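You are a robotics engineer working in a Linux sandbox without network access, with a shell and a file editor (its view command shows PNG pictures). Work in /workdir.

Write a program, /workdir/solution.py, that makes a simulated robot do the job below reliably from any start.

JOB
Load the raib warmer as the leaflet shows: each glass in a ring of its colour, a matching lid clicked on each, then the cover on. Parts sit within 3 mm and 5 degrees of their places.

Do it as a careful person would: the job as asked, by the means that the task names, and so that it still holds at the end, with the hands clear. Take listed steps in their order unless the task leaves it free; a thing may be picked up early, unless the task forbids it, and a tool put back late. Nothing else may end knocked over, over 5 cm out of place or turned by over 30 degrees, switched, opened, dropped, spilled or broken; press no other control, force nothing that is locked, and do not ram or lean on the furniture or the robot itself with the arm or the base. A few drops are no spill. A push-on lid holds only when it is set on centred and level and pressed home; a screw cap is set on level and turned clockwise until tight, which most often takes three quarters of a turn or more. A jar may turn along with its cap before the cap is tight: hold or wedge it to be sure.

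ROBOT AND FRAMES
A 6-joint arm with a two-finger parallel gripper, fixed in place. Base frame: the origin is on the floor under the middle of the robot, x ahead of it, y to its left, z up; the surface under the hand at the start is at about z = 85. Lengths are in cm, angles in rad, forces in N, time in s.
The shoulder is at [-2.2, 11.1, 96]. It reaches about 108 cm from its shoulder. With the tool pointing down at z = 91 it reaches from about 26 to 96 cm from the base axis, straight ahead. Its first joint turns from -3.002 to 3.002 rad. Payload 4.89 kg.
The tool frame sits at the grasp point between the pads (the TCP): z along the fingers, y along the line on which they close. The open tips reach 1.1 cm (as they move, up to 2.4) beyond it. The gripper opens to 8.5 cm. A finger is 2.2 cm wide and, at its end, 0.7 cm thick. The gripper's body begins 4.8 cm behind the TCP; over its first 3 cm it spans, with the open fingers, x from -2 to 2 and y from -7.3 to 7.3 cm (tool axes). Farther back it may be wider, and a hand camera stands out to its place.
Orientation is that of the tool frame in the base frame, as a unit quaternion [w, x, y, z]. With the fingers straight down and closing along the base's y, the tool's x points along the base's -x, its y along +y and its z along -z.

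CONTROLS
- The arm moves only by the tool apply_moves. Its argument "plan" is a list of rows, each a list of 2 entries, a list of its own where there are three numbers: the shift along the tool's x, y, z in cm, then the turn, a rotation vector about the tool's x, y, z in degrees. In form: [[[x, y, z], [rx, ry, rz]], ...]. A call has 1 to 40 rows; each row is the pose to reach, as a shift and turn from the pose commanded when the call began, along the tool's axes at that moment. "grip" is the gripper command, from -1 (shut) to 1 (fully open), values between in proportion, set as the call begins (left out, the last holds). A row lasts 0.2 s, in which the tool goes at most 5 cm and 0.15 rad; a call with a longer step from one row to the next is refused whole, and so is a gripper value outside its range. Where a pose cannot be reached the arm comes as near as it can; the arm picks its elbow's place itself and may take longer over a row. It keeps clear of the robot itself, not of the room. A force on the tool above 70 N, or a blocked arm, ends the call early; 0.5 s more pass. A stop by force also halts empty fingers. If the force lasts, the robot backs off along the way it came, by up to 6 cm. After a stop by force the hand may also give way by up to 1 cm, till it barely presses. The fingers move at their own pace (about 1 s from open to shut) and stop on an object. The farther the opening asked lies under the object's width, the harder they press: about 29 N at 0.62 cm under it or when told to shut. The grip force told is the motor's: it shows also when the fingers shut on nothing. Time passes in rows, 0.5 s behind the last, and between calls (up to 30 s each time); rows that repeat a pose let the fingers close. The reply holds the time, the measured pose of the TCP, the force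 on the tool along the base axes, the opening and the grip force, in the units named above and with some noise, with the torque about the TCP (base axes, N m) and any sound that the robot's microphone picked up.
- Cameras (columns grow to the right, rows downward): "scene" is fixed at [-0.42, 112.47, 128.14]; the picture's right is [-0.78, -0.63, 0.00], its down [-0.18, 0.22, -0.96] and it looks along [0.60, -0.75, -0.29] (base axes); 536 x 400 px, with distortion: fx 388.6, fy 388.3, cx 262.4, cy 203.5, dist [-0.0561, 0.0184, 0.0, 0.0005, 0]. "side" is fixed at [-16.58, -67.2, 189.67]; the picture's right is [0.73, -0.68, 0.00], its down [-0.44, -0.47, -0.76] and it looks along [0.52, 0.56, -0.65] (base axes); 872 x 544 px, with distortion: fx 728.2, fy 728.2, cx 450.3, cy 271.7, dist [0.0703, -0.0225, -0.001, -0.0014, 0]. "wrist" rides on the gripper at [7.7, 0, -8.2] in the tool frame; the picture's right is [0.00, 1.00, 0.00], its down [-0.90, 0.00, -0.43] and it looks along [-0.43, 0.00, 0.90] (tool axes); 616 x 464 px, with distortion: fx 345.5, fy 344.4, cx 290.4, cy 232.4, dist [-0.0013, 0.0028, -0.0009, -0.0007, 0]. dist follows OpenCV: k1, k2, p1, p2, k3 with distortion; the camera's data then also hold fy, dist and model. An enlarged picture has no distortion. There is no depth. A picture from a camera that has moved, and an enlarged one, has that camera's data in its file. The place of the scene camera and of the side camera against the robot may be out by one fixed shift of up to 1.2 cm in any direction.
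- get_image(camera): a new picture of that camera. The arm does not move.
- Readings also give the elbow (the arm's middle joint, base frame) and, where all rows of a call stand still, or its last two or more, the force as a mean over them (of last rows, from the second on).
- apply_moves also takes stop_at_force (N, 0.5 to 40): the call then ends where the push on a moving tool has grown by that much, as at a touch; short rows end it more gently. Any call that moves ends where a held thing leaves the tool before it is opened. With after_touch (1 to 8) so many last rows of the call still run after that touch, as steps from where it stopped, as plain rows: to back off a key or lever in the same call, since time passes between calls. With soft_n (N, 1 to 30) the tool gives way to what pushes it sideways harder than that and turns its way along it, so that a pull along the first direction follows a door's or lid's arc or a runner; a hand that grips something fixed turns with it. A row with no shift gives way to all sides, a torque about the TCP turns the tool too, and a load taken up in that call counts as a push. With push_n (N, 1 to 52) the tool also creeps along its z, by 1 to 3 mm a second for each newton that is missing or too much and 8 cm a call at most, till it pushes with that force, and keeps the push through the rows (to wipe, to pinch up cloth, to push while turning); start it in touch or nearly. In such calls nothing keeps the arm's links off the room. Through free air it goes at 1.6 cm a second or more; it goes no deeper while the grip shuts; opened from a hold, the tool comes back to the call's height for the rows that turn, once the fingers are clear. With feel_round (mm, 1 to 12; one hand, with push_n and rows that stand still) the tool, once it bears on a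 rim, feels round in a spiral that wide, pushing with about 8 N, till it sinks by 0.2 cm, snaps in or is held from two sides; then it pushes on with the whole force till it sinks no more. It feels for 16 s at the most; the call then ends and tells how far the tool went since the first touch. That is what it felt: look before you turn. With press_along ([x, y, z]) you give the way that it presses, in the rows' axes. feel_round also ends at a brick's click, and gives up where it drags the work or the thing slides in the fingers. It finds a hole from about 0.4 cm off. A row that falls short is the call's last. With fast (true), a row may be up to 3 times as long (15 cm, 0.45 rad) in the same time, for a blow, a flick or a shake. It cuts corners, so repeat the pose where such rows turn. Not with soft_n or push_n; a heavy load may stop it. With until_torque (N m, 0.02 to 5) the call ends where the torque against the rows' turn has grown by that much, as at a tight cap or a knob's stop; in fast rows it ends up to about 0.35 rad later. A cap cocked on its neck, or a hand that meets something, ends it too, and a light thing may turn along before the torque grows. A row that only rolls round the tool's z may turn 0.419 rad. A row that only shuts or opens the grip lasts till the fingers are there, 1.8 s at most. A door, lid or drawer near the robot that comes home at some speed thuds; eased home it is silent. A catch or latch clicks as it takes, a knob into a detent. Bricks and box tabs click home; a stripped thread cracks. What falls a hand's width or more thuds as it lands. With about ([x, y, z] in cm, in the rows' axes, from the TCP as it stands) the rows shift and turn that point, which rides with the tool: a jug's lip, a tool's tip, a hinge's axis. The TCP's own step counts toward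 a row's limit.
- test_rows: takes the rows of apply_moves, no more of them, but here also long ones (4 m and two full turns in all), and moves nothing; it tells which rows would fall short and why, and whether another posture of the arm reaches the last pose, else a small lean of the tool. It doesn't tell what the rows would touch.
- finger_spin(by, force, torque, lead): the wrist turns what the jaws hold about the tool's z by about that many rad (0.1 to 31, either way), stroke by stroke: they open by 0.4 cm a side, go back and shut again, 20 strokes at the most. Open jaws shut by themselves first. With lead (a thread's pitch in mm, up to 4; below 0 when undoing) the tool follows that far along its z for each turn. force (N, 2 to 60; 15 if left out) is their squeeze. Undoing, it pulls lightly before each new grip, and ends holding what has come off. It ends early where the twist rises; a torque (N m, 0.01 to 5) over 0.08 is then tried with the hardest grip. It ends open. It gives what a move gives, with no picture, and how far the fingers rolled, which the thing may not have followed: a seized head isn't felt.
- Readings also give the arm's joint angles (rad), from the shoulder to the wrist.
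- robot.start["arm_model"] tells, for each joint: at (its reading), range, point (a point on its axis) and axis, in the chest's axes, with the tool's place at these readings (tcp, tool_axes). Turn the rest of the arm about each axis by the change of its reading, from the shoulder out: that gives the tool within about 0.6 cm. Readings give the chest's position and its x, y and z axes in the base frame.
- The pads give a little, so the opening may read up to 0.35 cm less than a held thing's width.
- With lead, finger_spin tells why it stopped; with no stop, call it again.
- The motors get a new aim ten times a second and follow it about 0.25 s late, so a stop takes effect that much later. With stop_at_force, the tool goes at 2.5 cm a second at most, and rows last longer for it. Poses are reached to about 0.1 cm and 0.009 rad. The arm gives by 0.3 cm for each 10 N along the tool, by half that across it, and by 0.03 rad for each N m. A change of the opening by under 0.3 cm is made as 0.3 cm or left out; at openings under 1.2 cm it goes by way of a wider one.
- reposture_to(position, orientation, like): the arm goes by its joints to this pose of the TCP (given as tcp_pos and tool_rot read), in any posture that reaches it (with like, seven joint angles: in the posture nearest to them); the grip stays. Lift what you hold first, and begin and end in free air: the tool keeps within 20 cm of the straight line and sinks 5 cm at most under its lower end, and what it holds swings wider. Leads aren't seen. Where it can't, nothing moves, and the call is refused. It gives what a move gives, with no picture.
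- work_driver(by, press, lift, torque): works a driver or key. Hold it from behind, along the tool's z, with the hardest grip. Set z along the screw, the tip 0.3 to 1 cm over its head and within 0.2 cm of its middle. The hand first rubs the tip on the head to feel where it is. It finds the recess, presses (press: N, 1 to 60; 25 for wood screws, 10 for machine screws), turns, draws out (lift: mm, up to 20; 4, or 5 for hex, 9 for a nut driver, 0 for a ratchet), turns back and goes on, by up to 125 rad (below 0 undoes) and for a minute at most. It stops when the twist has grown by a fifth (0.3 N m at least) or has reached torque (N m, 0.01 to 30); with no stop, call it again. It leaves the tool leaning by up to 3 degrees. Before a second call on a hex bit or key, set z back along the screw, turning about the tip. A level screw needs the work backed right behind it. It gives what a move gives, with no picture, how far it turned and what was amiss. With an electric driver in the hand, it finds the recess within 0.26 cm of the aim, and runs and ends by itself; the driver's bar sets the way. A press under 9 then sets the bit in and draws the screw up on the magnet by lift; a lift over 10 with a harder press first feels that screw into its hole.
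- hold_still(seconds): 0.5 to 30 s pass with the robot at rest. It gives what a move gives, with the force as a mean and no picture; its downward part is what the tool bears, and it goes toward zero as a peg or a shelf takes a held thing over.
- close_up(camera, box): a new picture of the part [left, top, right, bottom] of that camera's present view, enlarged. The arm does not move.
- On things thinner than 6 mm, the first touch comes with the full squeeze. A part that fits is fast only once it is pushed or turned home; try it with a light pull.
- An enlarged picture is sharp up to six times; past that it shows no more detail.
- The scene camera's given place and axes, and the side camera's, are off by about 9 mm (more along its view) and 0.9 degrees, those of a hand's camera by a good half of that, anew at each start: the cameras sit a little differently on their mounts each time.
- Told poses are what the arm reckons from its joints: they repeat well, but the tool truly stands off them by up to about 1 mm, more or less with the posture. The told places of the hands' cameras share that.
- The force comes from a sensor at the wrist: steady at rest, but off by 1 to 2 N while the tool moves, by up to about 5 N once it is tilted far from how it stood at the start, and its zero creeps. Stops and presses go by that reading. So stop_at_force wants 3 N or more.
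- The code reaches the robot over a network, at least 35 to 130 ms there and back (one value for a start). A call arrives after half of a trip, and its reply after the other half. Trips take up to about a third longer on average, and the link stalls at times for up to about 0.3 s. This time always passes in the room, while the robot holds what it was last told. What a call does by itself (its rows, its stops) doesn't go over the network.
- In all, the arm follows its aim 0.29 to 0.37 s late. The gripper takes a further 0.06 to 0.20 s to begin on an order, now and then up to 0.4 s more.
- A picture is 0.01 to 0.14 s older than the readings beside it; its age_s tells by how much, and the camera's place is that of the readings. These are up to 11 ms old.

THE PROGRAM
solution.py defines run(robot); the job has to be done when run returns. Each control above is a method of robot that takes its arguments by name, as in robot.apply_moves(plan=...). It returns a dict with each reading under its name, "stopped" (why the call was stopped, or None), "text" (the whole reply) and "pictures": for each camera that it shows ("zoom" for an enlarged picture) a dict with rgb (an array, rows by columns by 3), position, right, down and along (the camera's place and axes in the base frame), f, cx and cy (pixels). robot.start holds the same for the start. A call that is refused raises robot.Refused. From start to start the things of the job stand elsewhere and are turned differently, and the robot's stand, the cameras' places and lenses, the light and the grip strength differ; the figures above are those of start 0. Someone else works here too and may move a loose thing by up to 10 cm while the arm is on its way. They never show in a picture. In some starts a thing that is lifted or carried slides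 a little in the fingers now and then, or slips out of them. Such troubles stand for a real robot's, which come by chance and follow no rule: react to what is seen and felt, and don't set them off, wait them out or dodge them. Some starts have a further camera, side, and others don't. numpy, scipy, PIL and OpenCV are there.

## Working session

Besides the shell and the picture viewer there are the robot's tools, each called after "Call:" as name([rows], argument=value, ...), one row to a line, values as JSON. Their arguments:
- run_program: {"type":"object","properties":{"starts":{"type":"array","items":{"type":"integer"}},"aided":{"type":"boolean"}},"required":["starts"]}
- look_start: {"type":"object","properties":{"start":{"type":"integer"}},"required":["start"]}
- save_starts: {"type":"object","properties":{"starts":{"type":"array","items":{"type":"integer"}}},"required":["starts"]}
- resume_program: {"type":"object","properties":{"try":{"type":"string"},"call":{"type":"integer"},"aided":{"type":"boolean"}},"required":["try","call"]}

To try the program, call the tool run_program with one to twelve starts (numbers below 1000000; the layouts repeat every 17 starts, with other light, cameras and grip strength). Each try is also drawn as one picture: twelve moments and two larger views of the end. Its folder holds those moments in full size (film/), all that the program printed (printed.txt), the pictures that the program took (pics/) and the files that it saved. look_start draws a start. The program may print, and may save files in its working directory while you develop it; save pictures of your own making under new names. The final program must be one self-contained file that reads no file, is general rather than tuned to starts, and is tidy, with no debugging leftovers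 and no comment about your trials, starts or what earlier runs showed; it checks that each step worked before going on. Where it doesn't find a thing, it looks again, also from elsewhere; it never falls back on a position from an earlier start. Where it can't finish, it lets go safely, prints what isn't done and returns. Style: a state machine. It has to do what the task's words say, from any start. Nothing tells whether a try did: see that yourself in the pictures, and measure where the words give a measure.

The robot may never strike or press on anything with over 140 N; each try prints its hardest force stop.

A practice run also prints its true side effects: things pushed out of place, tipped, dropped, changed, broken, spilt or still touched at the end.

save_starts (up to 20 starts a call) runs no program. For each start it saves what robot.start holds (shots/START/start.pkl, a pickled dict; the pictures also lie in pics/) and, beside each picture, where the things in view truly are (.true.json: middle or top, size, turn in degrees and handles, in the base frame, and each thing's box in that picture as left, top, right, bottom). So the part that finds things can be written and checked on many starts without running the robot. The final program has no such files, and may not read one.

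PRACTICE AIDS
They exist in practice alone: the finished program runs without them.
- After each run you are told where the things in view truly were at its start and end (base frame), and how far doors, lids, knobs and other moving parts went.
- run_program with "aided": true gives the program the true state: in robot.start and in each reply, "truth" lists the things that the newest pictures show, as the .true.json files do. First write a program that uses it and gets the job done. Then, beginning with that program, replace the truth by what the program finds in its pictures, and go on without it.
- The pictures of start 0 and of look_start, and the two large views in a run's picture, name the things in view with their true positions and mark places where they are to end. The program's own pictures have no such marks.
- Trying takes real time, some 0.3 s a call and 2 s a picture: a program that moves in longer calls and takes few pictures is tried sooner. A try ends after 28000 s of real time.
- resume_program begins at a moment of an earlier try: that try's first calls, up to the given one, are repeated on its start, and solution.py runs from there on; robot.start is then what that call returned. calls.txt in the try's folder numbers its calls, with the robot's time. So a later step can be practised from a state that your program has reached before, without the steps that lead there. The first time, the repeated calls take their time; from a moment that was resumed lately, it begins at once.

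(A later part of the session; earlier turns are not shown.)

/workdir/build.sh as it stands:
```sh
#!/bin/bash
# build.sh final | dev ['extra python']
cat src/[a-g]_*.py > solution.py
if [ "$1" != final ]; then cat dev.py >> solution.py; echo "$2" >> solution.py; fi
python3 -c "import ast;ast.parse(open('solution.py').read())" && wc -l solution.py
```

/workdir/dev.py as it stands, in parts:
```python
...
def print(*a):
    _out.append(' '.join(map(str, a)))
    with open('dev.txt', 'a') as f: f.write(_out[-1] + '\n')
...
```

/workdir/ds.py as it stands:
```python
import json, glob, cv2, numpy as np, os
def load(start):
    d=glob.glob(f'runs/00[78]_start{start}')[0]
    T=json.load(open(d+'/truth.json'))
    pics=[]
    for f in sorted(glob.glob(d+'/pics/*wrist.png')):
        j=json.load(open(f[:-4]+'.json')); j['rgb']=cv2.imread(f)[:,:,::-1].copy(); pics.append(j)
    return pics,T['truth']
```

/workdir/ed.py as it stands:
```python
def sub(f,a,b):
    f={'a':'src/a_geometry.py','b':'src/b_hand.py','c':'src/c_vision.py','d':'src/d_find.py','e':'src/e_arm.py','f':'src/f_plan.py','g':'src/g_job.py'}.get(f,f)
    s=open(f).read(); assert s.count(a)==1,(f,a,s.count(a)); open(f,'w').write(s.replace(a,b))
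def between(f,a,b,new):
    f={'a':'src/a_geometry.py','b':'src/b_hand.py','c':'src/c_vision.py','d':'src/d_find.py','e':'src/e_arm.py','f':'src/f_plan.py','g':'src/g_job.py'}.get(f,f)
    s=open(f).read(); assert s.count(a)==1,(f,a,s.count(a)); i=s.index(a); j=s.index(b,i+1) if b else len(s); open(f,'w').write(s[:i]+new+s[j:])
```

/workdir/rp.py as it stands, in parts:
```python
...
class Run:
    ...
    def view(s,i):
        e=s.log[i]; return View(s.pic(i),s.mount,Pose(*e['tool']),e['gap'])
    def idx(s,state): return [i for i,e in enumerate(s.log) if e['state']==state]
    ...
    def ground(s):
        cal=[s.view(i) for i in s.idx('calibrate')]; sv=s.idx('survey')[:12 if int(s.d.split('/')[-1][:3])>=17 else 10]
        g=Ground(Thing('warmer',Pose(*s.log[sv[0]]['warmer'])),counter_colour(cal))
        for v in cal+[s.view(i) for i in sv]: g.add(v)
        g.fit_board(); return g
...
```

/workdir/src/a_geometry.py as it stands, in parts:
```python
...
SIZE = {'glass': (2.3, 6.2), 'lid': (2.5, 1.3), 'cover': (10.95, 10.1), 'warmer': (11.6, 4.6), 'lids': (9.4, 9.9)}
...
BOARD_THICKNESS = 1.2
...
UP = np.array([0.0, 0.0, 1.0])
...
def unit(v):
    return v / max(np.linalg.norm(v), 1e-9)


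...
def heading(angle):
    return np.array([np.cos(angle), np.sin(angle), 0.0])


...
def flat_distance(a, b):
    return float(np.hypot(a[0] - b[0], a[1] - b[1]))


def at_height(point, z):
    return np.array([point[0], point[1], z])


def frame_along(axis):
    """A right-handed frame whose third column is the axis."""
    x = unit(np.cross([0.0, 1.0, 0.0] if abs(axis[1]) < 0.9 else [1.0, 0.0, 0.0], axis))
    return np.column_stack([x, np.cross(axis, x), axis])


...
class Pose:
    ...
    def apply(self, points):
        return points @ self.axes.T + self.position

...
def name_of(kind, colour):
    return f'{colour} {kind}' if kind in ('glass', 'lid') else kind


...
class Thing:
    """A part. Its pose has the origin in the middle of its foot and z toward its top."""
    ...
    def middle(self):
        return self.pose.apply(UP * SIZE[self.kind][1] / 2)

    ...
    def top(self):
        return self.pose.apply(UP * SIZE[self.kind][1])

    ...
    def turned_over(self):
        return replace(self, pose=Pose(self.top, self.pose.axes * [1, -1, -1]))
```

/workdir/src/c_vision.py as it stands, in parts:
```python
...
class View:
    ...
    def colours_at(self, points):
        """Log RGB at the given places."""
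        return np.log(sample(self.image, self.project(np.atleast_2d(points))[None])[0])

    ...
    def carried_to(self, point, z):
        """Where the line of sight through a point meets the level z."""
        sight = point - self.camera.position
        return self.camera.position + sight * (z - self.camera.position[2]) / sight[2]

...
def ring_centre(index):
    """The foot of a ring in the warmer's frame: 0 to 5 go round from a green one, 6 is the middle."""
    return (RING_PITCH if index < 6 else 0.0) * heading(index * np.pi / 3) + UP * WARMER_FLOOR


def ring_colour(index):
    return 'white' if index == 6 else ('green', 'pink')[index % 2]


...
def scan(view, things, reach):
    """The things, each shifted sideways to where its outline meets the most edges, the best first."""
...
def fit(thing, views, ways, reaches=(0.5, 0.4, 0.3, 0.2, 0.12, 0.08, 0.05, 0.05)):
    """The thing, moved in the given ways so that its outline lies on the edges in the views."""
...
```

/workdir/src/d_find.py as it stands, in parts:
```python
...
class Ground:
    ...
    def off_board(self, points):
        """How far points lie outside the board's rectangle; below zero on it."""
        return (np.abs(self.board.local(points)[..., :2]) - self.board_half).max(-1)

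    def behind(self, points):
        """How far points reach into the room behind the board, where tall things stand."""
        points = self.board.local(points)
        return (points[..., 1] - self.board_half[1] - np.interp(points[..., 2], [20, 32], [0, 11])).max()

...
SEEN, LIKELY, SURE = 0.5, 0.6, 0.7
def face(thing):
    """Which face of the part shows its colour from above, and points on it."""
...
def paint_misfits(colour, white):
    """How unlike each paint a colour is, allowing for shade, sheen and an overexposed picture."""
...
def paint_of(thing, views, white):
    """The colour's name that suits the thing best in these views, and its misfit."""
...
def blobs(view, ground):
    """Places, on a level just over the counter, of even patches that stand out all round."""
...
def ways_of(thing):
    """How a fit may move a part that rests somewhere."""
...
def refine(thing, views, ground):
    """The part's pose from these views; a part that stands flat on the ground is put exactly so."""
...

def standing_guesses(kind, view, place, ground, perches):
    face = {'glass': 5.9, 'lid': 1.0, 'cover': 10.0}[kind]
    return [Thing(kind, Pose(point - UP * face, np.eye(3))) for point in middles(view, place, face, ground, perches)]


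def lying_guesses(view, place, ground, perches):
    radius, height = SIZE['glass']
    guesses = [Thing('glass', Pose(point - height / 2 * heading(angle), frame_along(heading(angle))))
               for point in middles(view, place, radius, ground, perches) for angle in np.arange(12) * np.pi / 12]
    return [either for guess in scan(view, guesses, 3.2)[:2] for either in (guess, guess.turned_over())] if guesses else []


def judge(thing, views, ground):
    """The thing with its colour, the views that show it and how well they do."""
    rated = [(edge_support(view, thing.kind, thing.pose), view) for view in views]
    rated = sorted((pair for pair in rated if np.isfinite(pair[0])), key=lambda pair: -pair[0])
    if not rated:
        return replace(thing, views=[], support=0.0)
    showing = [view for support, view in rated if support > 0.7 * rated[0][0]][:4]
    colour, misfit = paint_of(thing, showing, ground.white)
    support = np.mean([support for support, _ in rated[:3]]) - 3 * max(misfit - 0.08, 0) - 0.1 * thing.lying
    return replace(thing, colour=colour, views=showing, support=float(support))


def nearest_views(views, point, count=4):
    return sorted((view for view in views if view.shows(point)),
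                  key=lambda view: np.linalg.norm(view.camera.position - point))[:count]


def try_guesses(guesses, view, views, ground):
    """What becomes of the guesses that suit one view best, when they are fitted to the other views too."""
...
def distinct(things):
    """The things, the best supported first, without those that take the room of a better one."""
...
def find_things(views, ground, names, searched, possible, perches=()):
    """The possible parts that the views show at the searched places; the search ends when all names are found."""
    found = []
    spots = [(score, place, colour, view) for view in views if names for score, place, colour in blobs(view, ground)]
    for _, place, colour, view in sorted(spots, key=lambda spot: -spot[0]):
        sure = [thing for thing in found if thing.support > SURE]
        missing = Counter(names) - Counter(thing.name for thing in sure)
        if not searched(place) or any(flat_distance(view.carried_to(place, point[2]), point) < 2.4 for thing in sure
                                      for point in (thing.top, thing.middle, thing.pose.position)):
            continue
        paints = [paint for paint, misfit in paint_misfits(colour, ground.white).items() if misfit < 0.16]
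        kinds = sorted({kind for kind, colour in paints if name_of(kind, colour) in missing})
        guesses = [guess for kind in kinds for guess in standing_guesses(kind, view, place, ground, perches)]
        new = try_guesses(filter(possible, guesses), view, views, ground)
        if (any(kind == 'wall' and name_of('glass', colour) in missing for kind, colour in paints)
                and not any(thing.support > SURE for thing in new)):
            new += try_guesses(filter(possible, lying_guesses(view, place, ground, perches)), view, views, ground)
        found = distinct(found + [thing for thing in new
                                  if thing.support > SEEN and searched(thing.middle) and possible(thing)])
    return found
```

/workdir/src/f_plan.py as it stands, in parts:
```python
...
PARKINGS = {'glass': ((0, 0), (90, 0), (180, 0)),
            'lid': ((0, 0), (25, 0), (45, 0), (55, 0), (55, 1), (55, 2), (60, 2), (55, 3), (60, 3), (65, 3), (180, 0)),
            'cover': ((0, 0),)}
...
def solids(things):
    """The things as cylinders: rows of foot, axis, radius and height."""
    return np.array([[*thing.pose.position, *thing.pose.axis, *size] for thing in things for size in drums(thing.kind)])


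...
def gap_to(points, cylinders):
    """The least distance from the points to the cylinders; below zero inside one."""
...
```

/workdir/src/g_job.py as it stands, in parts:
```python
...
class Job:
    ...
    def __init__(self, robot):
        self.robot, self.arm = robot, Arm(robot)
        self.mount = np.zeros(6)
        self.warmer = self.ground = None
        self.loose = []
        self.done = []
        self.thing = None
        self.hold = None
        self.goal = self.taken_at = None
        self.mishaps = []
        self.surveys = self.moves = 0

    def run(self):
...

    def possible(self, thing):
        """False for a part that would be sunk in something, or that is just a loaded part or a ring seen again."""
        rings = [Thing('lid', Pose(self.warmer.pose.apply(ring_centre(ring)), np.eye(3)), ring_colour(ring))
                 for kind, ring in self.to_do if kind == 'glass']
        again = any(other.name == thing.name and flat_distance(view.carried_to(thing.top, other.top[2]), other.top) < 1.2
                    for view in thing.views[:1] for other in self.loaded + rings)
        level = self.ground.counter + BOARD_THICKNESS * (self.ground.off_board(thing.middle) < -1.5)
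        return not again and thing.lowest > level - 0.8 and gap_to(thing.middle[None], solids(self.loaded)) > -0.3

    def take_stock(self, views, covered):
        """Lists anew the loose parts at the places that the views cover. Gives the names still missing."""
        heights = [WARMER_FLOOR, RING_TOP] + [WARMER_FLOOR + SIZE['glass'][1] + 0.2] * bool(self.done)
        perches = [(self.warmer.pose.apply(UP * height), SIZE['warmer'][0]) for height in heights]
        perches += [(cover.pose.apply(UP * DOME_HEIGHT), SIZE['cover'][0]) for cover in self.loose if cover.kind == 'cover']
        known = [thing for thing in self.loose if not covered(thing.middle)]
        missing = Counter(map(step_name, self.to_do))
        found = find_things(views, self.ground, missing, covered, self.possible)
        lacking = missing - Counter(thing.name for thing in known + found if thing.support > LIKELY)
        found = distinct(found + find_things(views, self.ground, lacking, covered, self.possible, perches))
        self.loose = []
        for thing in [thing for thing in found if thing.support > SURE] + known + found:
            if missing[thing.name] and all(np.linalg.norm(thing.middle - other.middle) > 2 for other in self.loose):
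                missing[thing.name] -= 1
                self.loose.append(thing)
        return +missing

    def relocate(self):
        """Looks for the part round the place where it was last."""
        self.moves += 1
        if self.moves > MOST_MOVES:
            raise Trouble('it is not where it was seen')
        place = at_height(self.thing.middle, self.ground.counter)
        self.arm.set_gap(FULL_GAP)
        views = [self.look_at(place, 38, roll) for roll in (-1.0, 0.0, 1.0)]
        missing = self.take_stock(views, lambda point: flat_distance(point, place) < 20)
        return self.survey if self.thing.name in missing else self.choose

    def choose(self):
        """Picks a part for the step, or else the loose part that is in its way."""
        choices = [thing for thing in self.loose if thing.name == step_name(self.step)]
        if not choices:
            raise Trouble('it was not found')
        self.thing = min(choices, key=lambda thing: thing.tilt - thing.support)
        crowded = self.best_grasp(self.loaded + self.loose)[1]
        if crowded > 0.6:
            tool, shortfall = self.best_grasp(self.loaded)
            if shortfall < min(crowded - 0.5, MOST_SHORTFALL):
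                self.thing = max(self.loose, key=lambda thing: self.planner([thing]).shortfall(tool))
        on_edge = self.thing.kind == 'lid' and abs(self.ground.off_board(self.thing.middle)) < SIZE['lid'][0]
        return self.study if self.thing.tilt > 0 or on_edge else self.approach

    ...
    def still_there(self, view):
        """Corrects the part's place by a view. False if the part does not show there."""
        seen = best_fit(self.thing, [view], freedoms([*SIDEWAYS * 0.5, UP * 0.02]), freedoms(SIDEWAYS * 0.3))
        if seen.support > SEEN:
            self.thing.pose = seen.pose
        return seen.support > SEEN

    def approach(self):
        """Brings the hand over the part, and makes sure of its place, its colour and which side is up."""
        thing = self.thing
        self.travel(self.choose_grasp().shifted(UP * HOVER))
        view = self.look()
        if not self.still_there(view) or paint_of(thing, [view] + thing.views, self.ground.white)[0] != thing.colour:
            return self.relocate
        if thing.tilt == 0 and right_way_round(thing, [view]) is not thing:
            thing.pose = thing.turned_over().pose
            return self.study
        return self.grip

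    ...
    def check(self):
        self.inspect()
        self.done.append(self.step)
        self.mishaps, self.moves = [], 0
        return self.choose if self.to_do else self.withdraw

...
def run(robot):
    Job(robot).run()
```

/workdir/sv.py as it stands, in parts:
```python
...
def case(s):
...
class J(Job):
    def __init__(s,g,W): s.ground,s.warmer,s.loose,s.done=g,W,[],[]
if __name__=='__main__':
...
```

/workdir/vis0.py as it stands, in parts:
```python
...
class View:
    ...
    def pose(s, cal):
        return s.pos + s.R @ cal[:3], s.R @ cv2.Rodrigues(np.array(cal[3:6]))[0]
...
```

View /workdir/pics/a.png

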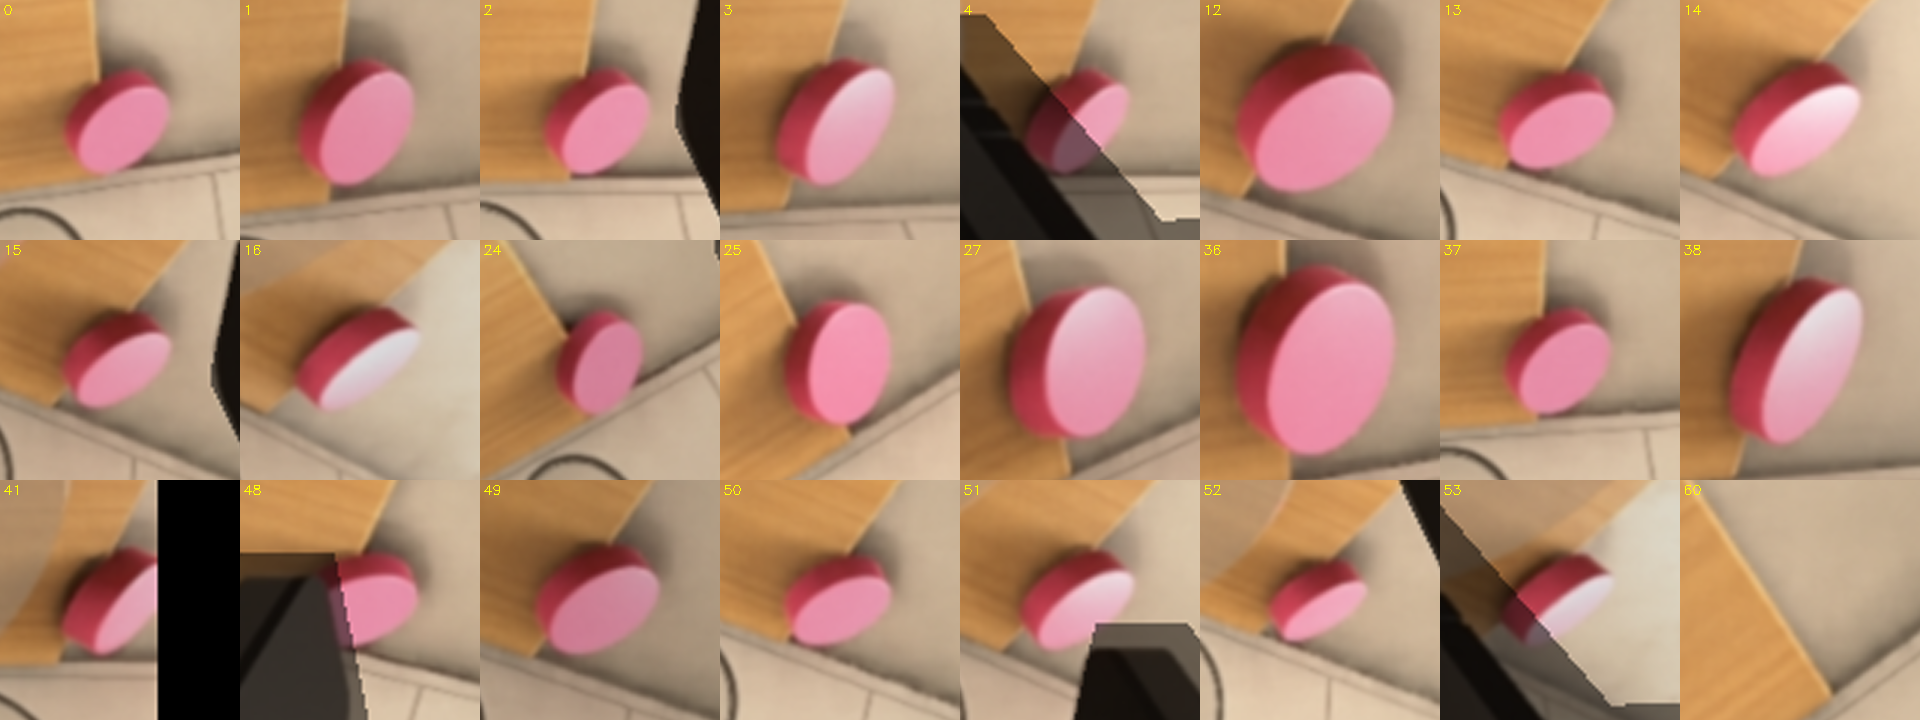

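```bash
cd /workdir && cat > t37.py <<'EOF'
from rp import *
r=Run('017_start123'); g=r.ground(); I=r.idx('survey')
P=np.array([76.8,74.2,86.6])
for base in (0,12,24,36):
  V=[r.view(i) for i in I[base:base+12]]
  for k,v in enumerate(V[:4]):
    for s,p,c in blobs(v,g):
        if flat_distance(v.carried_to(p,86.9),P)<2:
            guess=standing_guesses('lid',v,p,g,())[0]
            a=judge(fit(guess,[v],ways_of(guess),(0.5,0.4,0.25,0.12)),[v],g)
            near=nearest_views(V,a.middle); b=judge(fit(a,near,ways_of(a)),near,g)
            c=judge(refine(b,b.views[:3],g),near,g)
            print(base+k,*['| %s s%.2f e%s t%.0f mis %.2f'%(t.colour,t.support,(t.middle-P).round(1),np.degrees(t.tilt),paint_of(t,t.views,g.white)[1]) for t in (a,b,c)])
            if c.support>.3: print('      ',[ (np.nanmedian(w.colours_at(face(c)[1]),0)-g.white).round(2) for w in c.views])
EOF
python3 t37.py
```

```text
0 | pink s0.27 e[ 2.  -0.2 -0.9] t3 mis 0.12 | pink s0.19 e[ 1.9 -0.  -1.2] t5 mis 0.12 | pink s0.57 e[ 0.7 -0.1 -0.5] t27 mis 0.11
       [array([ 0.22, -0.14,  0.19], dtype=float32), array([ 0.24, -0.1 ,  0.22], dtype=float32)]
1 | pink s0.18 e[ 1.6  0.5 -0.8] t4 mis 0.13 | pink s0.23 e[ 1.3  0.4 -0.6] t7 mis 0.13 | pink s0.43 e[ 0.7  0.  -0.2] t26 mis 0.13
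       [array([ 0.22, -0.13,  0.19], dtype=float32), array([ 0.24, -0.09,  0.22], dtype=float32), array([0.22, 0.02, 0.28], dtype=float32), array([ 0.21, -0.14,  0.17], dtype=float32)]
2 | pink s0.23 e[ 1.5  0.4 -0.8] t2 mis 0.11 | pink s0.24 e[ 1.2  0.3 -0.7] t6 mis 0.12 | pink s0.83 e[ 0.2 -0.1 -0.1] t25 mis 0.13
       [array([0.22, 0.03, 0.3 ], dtype=float32), array([ 0.21, -0.14,  0.18], dtype=float32), array([ 0.22, -0.14,  0.19], dtype=float32), array([ 0.24, -0.1 ,  0.22], dtype=float32)]
3 | white s0.04 e[ 1.7  0.8 -0.8] t5 mis 0.16 | pink s0.22 e[ 1.5  0.9 -0.8] t14 mis 0.12 | pink s0.30 e[ 1.1  0.8 -0.3] t16 mis 0.12
12 | pink s0.16 e[ 1.5  0.5 -0.8] t4 mis 0.11 | pink s0.10 e[ 1.3  0.4 -0.6] t8 mis 0.17 | pink s0.44 e[ 0.8  0.  -0. ] t26 mis 0.10
       [array([0.29, 0.11, 0.35], dtype=float32), array([ 0.21, -0.07,  0.19], dtype=float32), array([ 0.25, -0.1 ,  0.22], dtype=float32)]
13 | pink s0.32 e[ 1.5  0.4 -0.8] t2 mis 0.10 | pink s0.06 e[ 1.4  0.4 -0.7] t10 mis 0.18 | pink s0.44 e[ 0.8 -0.  -0. ] t27 mis 0.10
       [array([0.29, 0.11, 0.35], dtype=float32), array([ 0.21, -0.07,  0.19], dtype=float32), array([ 0.25, -0.1 ,  0.22], dtype=float32), array([ 0.24, -0.11,  0.2 ], dtype=float32)]
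14 | pink s0.20 e[-0.2 -1.5  0.4] t8 mis 0.11 | pink s0.35 e[-0.  -0.7 -0.1] t14 mis 0.11 | pink s0.34 e[ 0.  -0.2 -0.9] t0 mis 0.11
       [array([0.29, 0.09, 0.35], dtype=float32), array([ 0.2 , -0.11,  0.19], dtype=float32), array([ 0.23, -0.12,  0.19], dtype=float32), array([ 0.25, -0.1 ,  0.22], dtype=float32)]
14 | pink s0.27 e[ 1.3  1.2 -0.8] t3 mis 0.07 | pink s0.34 e[ 1.   0.8 -0.3] t18 mis 0.09 | pink s0.31 e[ 0.9  0.6 -0.3] t21 mis 0.11
       [array([ 0.24, -0.09,  0.22], dtype=float32), array([ 0.21, -0.06,  0.19], dtype=float32), array([0.29, 0.12, 0.36], dtype=float32)]
15 | pink s0.28 e[ 0.9  0.9 -0.8] t13 mis 0.14 | pink s0.89 e[ 0.2 -0.1 -0.1] t24 mis 0.11 | pink s0.89 e[ 0.2 -0.  -0.1] t24 mis 0.11
       [array([ 0.21, -0.05,  0.23], dtype=float32), array([0.3 , 0.14, 0.39], dtype=float32), array([ 0.24, -0.1 ,  0.21], dtype=float32), array([ 0.25, -0.08,  0.23], dtype=float32)]
24 | pink s0.13 e[ 1.6 -0.1 -0.9] t8 mis 0.19 | pink s0.21 e[ 1.3 -0.1 -0.8] t24 mis 0.19 | pink s0.17 e[ 1.  -0.1 -0.7] t24 mis 0.19
25 | pink s0.39 e[ 1.6  0.2 -0.8] t1 mis 0.07 | pink s0.15 e[ 1.2  0.1 -0.7] t19 mis 0.18 | pink s0.18 e[ 0.9 -0.1 -0.6] t24 mis 0.19
27 | pink s0.06 e[ 1.8  0.7 -0.9] t5 mis 0.15 | pink s0.19 e[ 1.7  0.9 -1. ] t13 mis 0.14 | pink s0.18 e[ 1.2  0.7 -0.9] t0 mis 0.13
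36 | pink s0.16 e[ 1.5  0.4 -0.8] t5 mis 0.10 | pink s0.31 e[ 1.8  0.6 -1.1] t13 mis 0.10 | pink s0.02 e[ 1.6  0.7 -0.9] t0 mis 0.19
37 | pink s0.25 e[ 1.5  0.1 -0.8] t4 mis 0.12 | pink s0.12 e[ 1.6  0.3 -1. ] t6 mis 0.12 | pink s0.02 e[ 1.6  0.7 -0.9] t0 mis 0.18
38 | pink s0.00 e[-0.2 -1.4  0.4] t10 mis 0.19 | pink s0.31 e[ 0.1 -0.5 -0.2] t12 mis 0.12 | pink s0.34 e[ 0.3  0.1 -0.9] t0 mis 0.11
       [array([ 0.1 , -0.78, -0.43], dtype=float32), array([ 0.25, -0.1 ,  0.21], dtype=float32), array([ 0.21, -0.01,  0.25], dtype=float32), array([ 0.22, -0.13,  0.2 ], dtype=float32)]
38 | pink s0.04 e[ 1.5  0.9 -0.9] t2 mis 0.15 | pink s0.27 e[ 1.7  1.1 -0.9] t18 mis 0.10 | pink s0.36 e[ 1.6  1.2 -0.7] t26 mis 0.10
       [array([ 0.1 , -0.35, -0.11], dtype=float32), array([ 0.22, -0.13,  0.19], dtype=float32), array([ 0.25, -0.1 ,  0.2 ], dtype=float32)]
```

```bash
cd /workdir && cat > e2.py <<'EOF'
from ed import *
between('d','def standing_guesses(','def judge(','''def standing_guesses(kind, view, place, ground, perches):
    """Upright parts whose top would show at the place."""
    height = {'glass': 5.9, 'lid': 1.0, 'cover': 10.0}[kind]
    return [Thing(kind, Pose(point - UP * height, np.eye(3))) for point in middles(view, place, height, ground, perches)]


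def tipped_guesses(kind, view, place, ground, perches):
    """The glasses on their side, or the lids leaning on something, that suit the edges round the place best."""
    if kind == 'glass':
        height, axes = SIZE[kind][0], [heading(angle) for angle in np.arange(12) * np.pi / 12]
    else:
        height, axes = 1.0, [unit(UP + 0.45 * heading(angle)) for angle in np.arange(8) * np.pi / 4]
    guesses = [Thing(kind, Pose(point - SIZE[kind][1] / 2 * axis, frame_along(axis)))
               for point in middles(view, place, height, ground, perches) for axis in axes]
    best = scan(view, guesses, 3.2)[:2] if guesses else []
    return best + [guess.turned_over() for guess in best if guess.lying]


''')
between('d','''        paints = [paint for paint, misfit''','''        found = distinct(found + [''','''        faces = {shown for (shown, paint), misfit in paint_misfits(colour, ground.white).items()
                 if misfit < 0.16 and name_of('glass' if shown == 'wall' else shown, paint) in missing}
        guesses = [guess for kind in SIZE if kind in faces for guess in standing_guesses(kind, view, place, ground, perches)]
        new = try_guesses(filter(possible, guesses), view, views, ground)
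        for shown, kind in (('wall', 'glass'), ('lid', 'lid')):
            if shown in faces and (kind == 'glass' or ground.near_edge(place, 7)) and not any(t.support > SURE for t in new):
                new += try_guesses(filter(possible, tipped_guesses(kind, view, place, ground, perches)), view, views, ground)
''')
sub('d','''    def behind(self, points):''','''    def near_edge(self, point, within):
        return abs(self.off_board(point)) < within

    def behind(self, points):''')
sub('g','''        on_edge = self.thing.kind == 'lid' and abs(self.ground.off_board(self.thing.middle)) < SIZE['lid'][0]''',
'''        on_edge = self.thing.kind == 'lid' and self.ground.near_edge(self.thing.middle, SIZE['lid'][0])''')
sub('g','''        self.loose = []
        for thing in [thing for thing in found if thing.support > SURE] + known + found:
''','''        sure, former = [thing for thing in found if thing.support > SURE], self.loose
        self.loose = []
        for thing in sure + known + found + [thing for thing in former if thing is not self.thing]:
''')
EOF
python3 e2.py && sed -i 's/s.ground,s.warmer,s.loose,s.done=g,W,\[\],\[\]/s.ground,s.warmer,s.loose,s.done,s.thing=g,W,[],[],None/' sv.py && python3 sv.py 017_start123 && cat > t38.py <<'EOF'
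from sv import *
import cProfile,pstats
V,g,W,T=case('017_start126'); j=J(g,W)
cProfile.run("j.take_stock(V,lambda p:g.off_board(p)<28)",'p.out')
pstats.Stats('p.out').sort_stats('cumtime').print_stats(14)
for t in j.loose: print(t.name,round(t.support,2))
EOF
python3 t38.py | cut -c1-150 | tail -40
```

```text
017_start123 t 27.7
     MISS white lid [61.0, 68.5, 86.8] tilt 0
     FALSE white lid s0.70 n2 [80.4 77.4 86.9] tilt 40
Sat Dec 26 11:27:08 2026    p.out

         32574720 function calls (32571906 primitive calls) in 106.491 seconds

   Ordered by: cumulative time
   List reduced from 345 to 14 due to restriction <14>

   ncalls  tottime  percall  cumtime  percall filename:lineno(function)
        1    0.000    0.000  106.507  106.507 {built-in method builtins.exec}
        1    0.000    0.000  106.507  106.507 <string>:1(<module>)
        1    0.000    0.000  106.507  106.507 /workdir/src/g_job.py:263(take_stock)
        2    0.068    0.034  106.501   53.250 /workdir/src/d_find.py:285(find_things)
     1412    0.047    0.000   69.935    0.050 /workdir/src/d_find.py:262(try_guesses)
     2926    1.162    0.000   52.798    0.018 /workdir/src/c_vision.py:245(fit)
    32670    8.595    0.000   52.434    0.002 /workdir/src/c_vision.py:191(match_edges)
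    27768    0.729    0.000   46.362    0.002 /workdir/src/c_vision.py:237(edge_equations)
      435    0.042    0.000   30.734    0.071 /workdir/src/d_find.py:233(tipped_guesses)
      435    3.640    0.008   29.819    0.069 /workdir/src/c_vision.py:174(scan)
    42740    0.248    0.000   25.121    0.001 /workdir/src/c_vision.py:134(outline)
    36955    0.465    0.000   22.532    0.001 /workdir/src/c_vision.py:118(glass_edges)
       92    0.003    0.000   21.007    0.228 /workdir/src/d_find.py:195(refine)
      118    0.022    0.000   20.984    0.178 /workdir/src/d_find.py:175(best_fit)


green lid 0.97
green lid 0.92
green lid 0.91
pink lid 0.88
pink lid 0.86
white lid 0.84
pink glass 0.81
pink lid 0.8
pink glass 0.79
pink glass 0.73
green glass 0.73
green glass 0.73
green glass 0.71
cover 0.69
white glass 0.69
```

```bash
cd /workdir && grep -h -B4 "^relocate" runs/017*/dev.txt | grep -v "^      " | grep -v "~" | cut -c1-150 | head -90
```

```text
park [164] 0.3s tilt 90 lean 14
study [173] 0.3s green glass [41.98 21.47 87.29] err [-0.02  0.07 -0.01] tilt 91/90
   there True s0.98 moved [-0.02 -0.03 -0.  ] err [-0.04  0.04 -0.01] tilt 91/90
approach [180] 0.1s green glass [41.96 21.44 87.29] err [-0.04  0.04 -0.01] tilt 91/90
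relocate [182] 0.6s 
--
TROUBLE in find_warmer call 468 the arm was stopped (stopped in row 21: the held thing left the tool; the commanded pose is now the measured one)
green lid: the arm was stopped (stopped in row 21: the held thing left the tool; the commanded pose is now the measured one)
recover [468] 0.0s 
relocate [470] 0.7s 
--
   there True s0.60 moved [ 0.04 -0.01 -0.  ] err [-0.09  0.12  1.16] tilt 4/0
TROUBLE in grip call 570 the fingers closed to 0.24 cm
green lid: the fingers closed to 0.24 cm
recover [570] 0.0s 
relocate [573] 1.1s 
--
   inspect s0.86 off [-0.   -0.12  0.14] err [ 0.05 -0.14  0.2 ] tilt 1/0
check [132] 0.0s 
   there False s0.02 moved [0. 0. 0.] err [5.82 2.57 0.06] tilt 0/0
approach [134] 0.2s green glass [69.22 -7.13 89.36] err [5.82 2.57 0.06] tilt 0/0
relocate [136] 1.8s 
--
TROUBLE in aim call 152 the arm was stopped (stopped in row 4: the held thing left the tool; the commanded pose is now the measured one)
green glass: the arm was stopped (stopped in row 4: the held thing left the tool; the commanded pose is now the measured one)
recover [152] 0.0s 
relocate [154] 1.3s 
--
TROUBLE in find_warmer call 461 the arm was stopped (stopped in row 14: the held thing left the tool; the commanded pose is now the measured one)
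green lid: the arm was stopped (stopped in row 14: the held thing left the tool; the commanded pose is now the measured one)
recover [461] 0.0s 
relocate [463] 0.5s 
--
   inspect s0.80 off [-0.05 -0.08  0.13] err [-0.06 -0.05  0.21] tilt 0/0
check [131] 0.1s 
   there False s0.12 moved [0. 0. 0.] err [ 2.5  -5.9   0.07] tilt 0/0
approach [133] 0.1s green glass [68.3  -0.1  89.37] err [ 2.5  -5.9   0.07] tilt 0/0
relocate [135] 3.2s 
--
park [196] 0.3s tilt 90 lean 14
study [205] 0.3s green glass [41.88 23.54 87.29] err [-0.02 -0.16 -0.01] tilt 90/90
   there True s0.97 moved [ 0.04 -0.03  0.  ] err [ 0.02 -0.18 -0.01] tilt 90/90
approach [212] 0.1s green glass [41.92 23.52 87.29] err [ 0.02 -0.18 -0.01] tilt 90/90
relocate [214] 1.0s 
--
TROUBLE in aim call 83 the arm was stopped (stopped in row 5: the held thing left the tool; the commanded pose is now the measured one)
pink glass: the arm was stopped (stopped in row 5: the held thing left the tool; the commanded pose is now the measured one)
recover [83] 0.0s 
relocate [85] 5.0s 
--
TROUBLE in grip call 99 the arm was stopped (stopped in row 2: the held thing left the tool; the commanded pose is now the measured one)
pink glass: the arm was stopped (stopped in row 2: the held thing left the tool; the commanded pose is now the measured one)
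recover [99] 0.0s 
relocate [102] 1.5s 
--
TROUBLE in find_warmer call 318 the arm was stopped (stopped in row 10: the held thing left the tool; the commanded pose is now the measured one)
pink lid: the arm was stopped (stopped in row 10: the held thing left the tool; the commanded pose is now the measured one)
recover [318] 0.0s 
relocate [320] 0.7s 
--
aim [365] 0.1s 
   hold s0.85 change [ 0.03  0.   -0.13] 1.5 err [-0.16 -0.09  0.16] tilt 179/180
park [365] 2.3s tilt 179 lean 53
relocate [372] 0.7s 
--
aim [399] 0.0s 
   hold s0.91 change [ 0.01 -0.   -0.24] 1.3 err [-0.14 -0.09  0.15] tilt 179/180
park [399] 2.5s tilt 180 lean 54
relocate [406] 0.6s 
--
aim [433] 0.1s 
   hold s0.85 change [ 0.04 -0.   -0.11] 1.4 err [-0.13 -0.1   0.2 ] tilt 179/180
park [433] 3.0s tilt 180 lean 54
relocate [440] 0.7s 
--
aim [467] 0.0s 
   hold s0.89 change [ 0.01 -0.   -0.18] 1.4 err [-0.06 -0.11  0.17] tilt 179/180
park [467] 2.7s tilt 180 lean 54
relocate [474] 0.6s 
--
approach [57] 0.2s pink glass [65.72 -9.8  89.3 ] err [-0.08  0.1   0.  ] tilt 0/0
   there False s0.11 moved [0. 0. 0.] err [-6.28  3.9   0.  ] tilt 0/0
grip [59] 0.2s 
relocate [64] 5.1s 
--
TROUBLE in grip call 400 the arm was stopped (stopped in row 2: the held thing left the tool; the commanded pose is now the measured one)
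cover: the arm was stopped (stopped in row 2: the held thing left the tool; the commanded pose is now the measured one)
recover [400] 0.0s 
relocate [402] 0.7s 
```

```bash
cd /workdir && cat > e3.py <<'EOF'
from ed import *
between('g','    def possible(self, thing):','    def take_stock(','''    def seen_again(self, thing):
        """Whether the part is just a loaded part or a ring, taken for a part at another height."""
        rings = [Thing('lid', Pose(self.warmer.pose.apply(ring_centre(ring)), np.eye(3)), ring_colour(ring))
                 for kind, ring in self.to_do if kind == 'glass']
        return any(other.name == thing.name and flat_distance(view.carried_to(end, other.top[2]), other.top) < 1.2
                   for view in thing.views[:1] for other in self.loaded + rings for end in (thing.top, thing.pose.position))

    def possible(self, thing):
        """False for a part that would be sunk in something or lean on nothing, or that nearer looks have refuted."""
        level = self.ground.counter + BOARD_THICKNESS * (self.ground.off_board(thing.middle) < -1.5)
        if thing.lowest < level - 0.8 or gap_to(thing.middle[None], solids(self.loaded)) < -0.3:
            return False
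        if thing.kind == 'lid' and 0.25 < abs(np.sin(thing.tilt)) < 0.95 and not self.ground.near_edge(thing.middle, 2.8):
            others = self.loaded + [other for other in self.loose if flat_distance(other.middle, thing.middle) > 2]
            if gap_to(thing.middle[None], solids(others)) > 3.0:
                return False
        doubts = sum(other.name == thing.name and np.linalg.norm(other.middle - thing.middle) < 1.5 for other in self.doubted)
        return doubts < 2 and not self.seen_again(thing)

''')
sub('g','''        self.mishaps = []
        self.surveys''','''        self.mishaps, self.doubted = [], []
        self.surveys''')
sub('g','''        place = at_height(self.thing.middle, self.ground.counter)
''','''        place = at_height(self.thing.middle, self.ground.counter)
        self.doubted.append(self.thing)
''')
sub('g','''        if not choices:
            raise''','''        if not choices:
            self.doubted = []
            raise''')
sub('g','''        self.mishaps, self.moves = [], 0''','''        self.mishaps, self.doubted, self.moves = [], [], 0''')
sub('g','''        if not self.still_there(view) or paint_of(thing, [view] + thing.views, self.ground.white)[0] != thing.colour:
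            return self.relocate
''','''        if not self.still_there(view):
            return self.relocate
        if thing.views and paint_of(thing, [view] + thing.views, self.ground.white)[0] != thing.colour:
            return self.relocate
''')
EOF
python3 e3.py && sed -i 's/s.done,s.thing=g,W,\[\],\[\],None/s.done,s.thing,s.doubted=g,W,[],[],None,[]/' sv.py && (python3 sv.py 017_start123 100 101 102 103 104 105 106 107 > o1.txt & python3 sv.py 108 109 110 111 112 113 114 115 116 > o2.txt; wait; cat o1.txt o2.txt)
```

```text
017_start123 t 37.5
     white lid s0.68 n4 e[-0.01 -0.03  0.05] tilt 0/0 dir 0
100 t 10.2
     cover s0.69 n4 e[-0.1   0.01  0.05] tilt 0/0 dir 0
101 t 18.9
     pink lid s0.56 n2 e[0.47 0.4  0.05] tilt 0/0 dir 0
102 t 7.0
103 t 9.1
104 t 12.8
     green glass s0.79 n2 e[ 0.52 -0.1  -0.07] tilt 84/90 dir -2
105 t 16.8
     cover s0.64 n3 e[-0.15 -0.03  0.05] tilt 0/0 dir 0
     MISS pink lid [87.4, 58.5, 86.8] tilt 0
106 t 9.4
     MISS pink lid [76.8, 74.2, 86.6] tilt 24
107 t 7.2
108 t 13.2
     pink glass s0.72 n4 e[-0.   -0.08 -0.38] tilt 92/90 dir 178
     green glass s0.77 n3 e[-0.17 -0.02  0.05] tilt 89/90 dir 3
     cover s0.67 n3 e[-0.11 -0.08  0.05] tilt 0/0 dir 0
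109 t 13.0
     pink glass s0.86 n3 e[ 0.09 -0.08 -0.27] tilt 90/90 dir -1
110 t 8.9
     green glass s0.74 n2 e[ 0.12  0.1  -0.18] tilt 88/90 dir -0
111 t 23.3
     cover s0.68 n3 e[-0.07 -0.06  0.05] tilt 0/0 dir 0
     pink lid s0.73 n2 e[ 0.06  0.11 -0.5 ] tilt 7/30 dir -89
     MISS green lid [40.8, -1.3, 85.6] tilt 0
112 t 14.2
     green glass s0.76 n3 e[ 0.06 -0.07 -0.  ] tilt 88/90 dir -2
113 t 7.5
     MISS green lid [75.4, 74.5, 86.5] tilt 21
     green lid s0.84 n3 e[ 0.03 -0.08 -0.39] tilt 6/24 dir 89
114 t 15.7
     pink glass s0.83 n3 e[ 0.16 -0.11 -0.09] tilt 89/90 dir -2
115 t 18.1
     MISS cover [74.2, 52.0, 91.2] tilt 0
     MISS white lid [66.4, 79.9, 85.6] tilt 0
     MISS pink lid [82.4, 68.5, 86.8] tilt 0
     MISS green lid [74.2, 68.5, 86.8] tilt 0
     FALSE white lid s0.67 n2 [86.4 -9.1 86. ] tilt 28
116 t 16.1
     pink glass s0.80 n4 e[-0.02 -0.06 -0.07] tilt 91/90 dir 180
     pink glass s0.81 n3 e[-0.22 -0.05 -0.07] tilt 89/90 dir 176
     cover s0.65 n3 e[-0.05 -0.03  0.05] tilt 0/0 dir 0
```

```bash
cd /workdir && mkdir -p old && cp rp.py sv.py ds.py old/ && sed -i "s#/workdir/src/#/workdir/src_bak2/#" old/rp.py && (python3 old/sv.py 105 106 111 > o1.txt & python3 old/sv.py 113 115 > o2.txt; wait; cat o1.txt o2.txt)
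```

```text
105 t 16.5
     cover s0.64 n3 e[-0.15 -0.03  0.05] tilt 0/0 dir 0
     MISS pink lid [87.4, 58.5, 86.8] tilt 0
106 t 8.0
     MISS pink lid [76.8, 74.2, 86.6] tilt 24
111 t 15.5
     cover s0.68 n3 e[-0.07 -0.06  0.05] tilt 0/0 dir 0
     pink lid s0.73 n2 e[ 0.06  0.11 -0.5 ] tilt 7/30 dir -89
     MISS green lid [40.8, -1.3, 85.6] tilt 0
113 t 7.3
     MISS green lid [75.4, 74.5, 86.5] tilt 21
     green lid s0.84 n3 e[ 0.03 -0.08 -0.39] tilt 6/24 dir 89
115 t 9.2
     MISS cover [74.2, 52.0, 91.2] tilt 0
     MISS white lid [66.4, 79.9, 85.6] tilt 0
     MISS pink lid [82.4, 68.5, 86.8] tilt 0
     MISS green lid [74.2, 68.5, 86.8] tilt 0
     FALSE white lid s0.77 n2 [73.1 31.  90.4] tilt 8
```

```bash
cd /workdir && ./build.sh dev
```

```text
1696 solution.py
```

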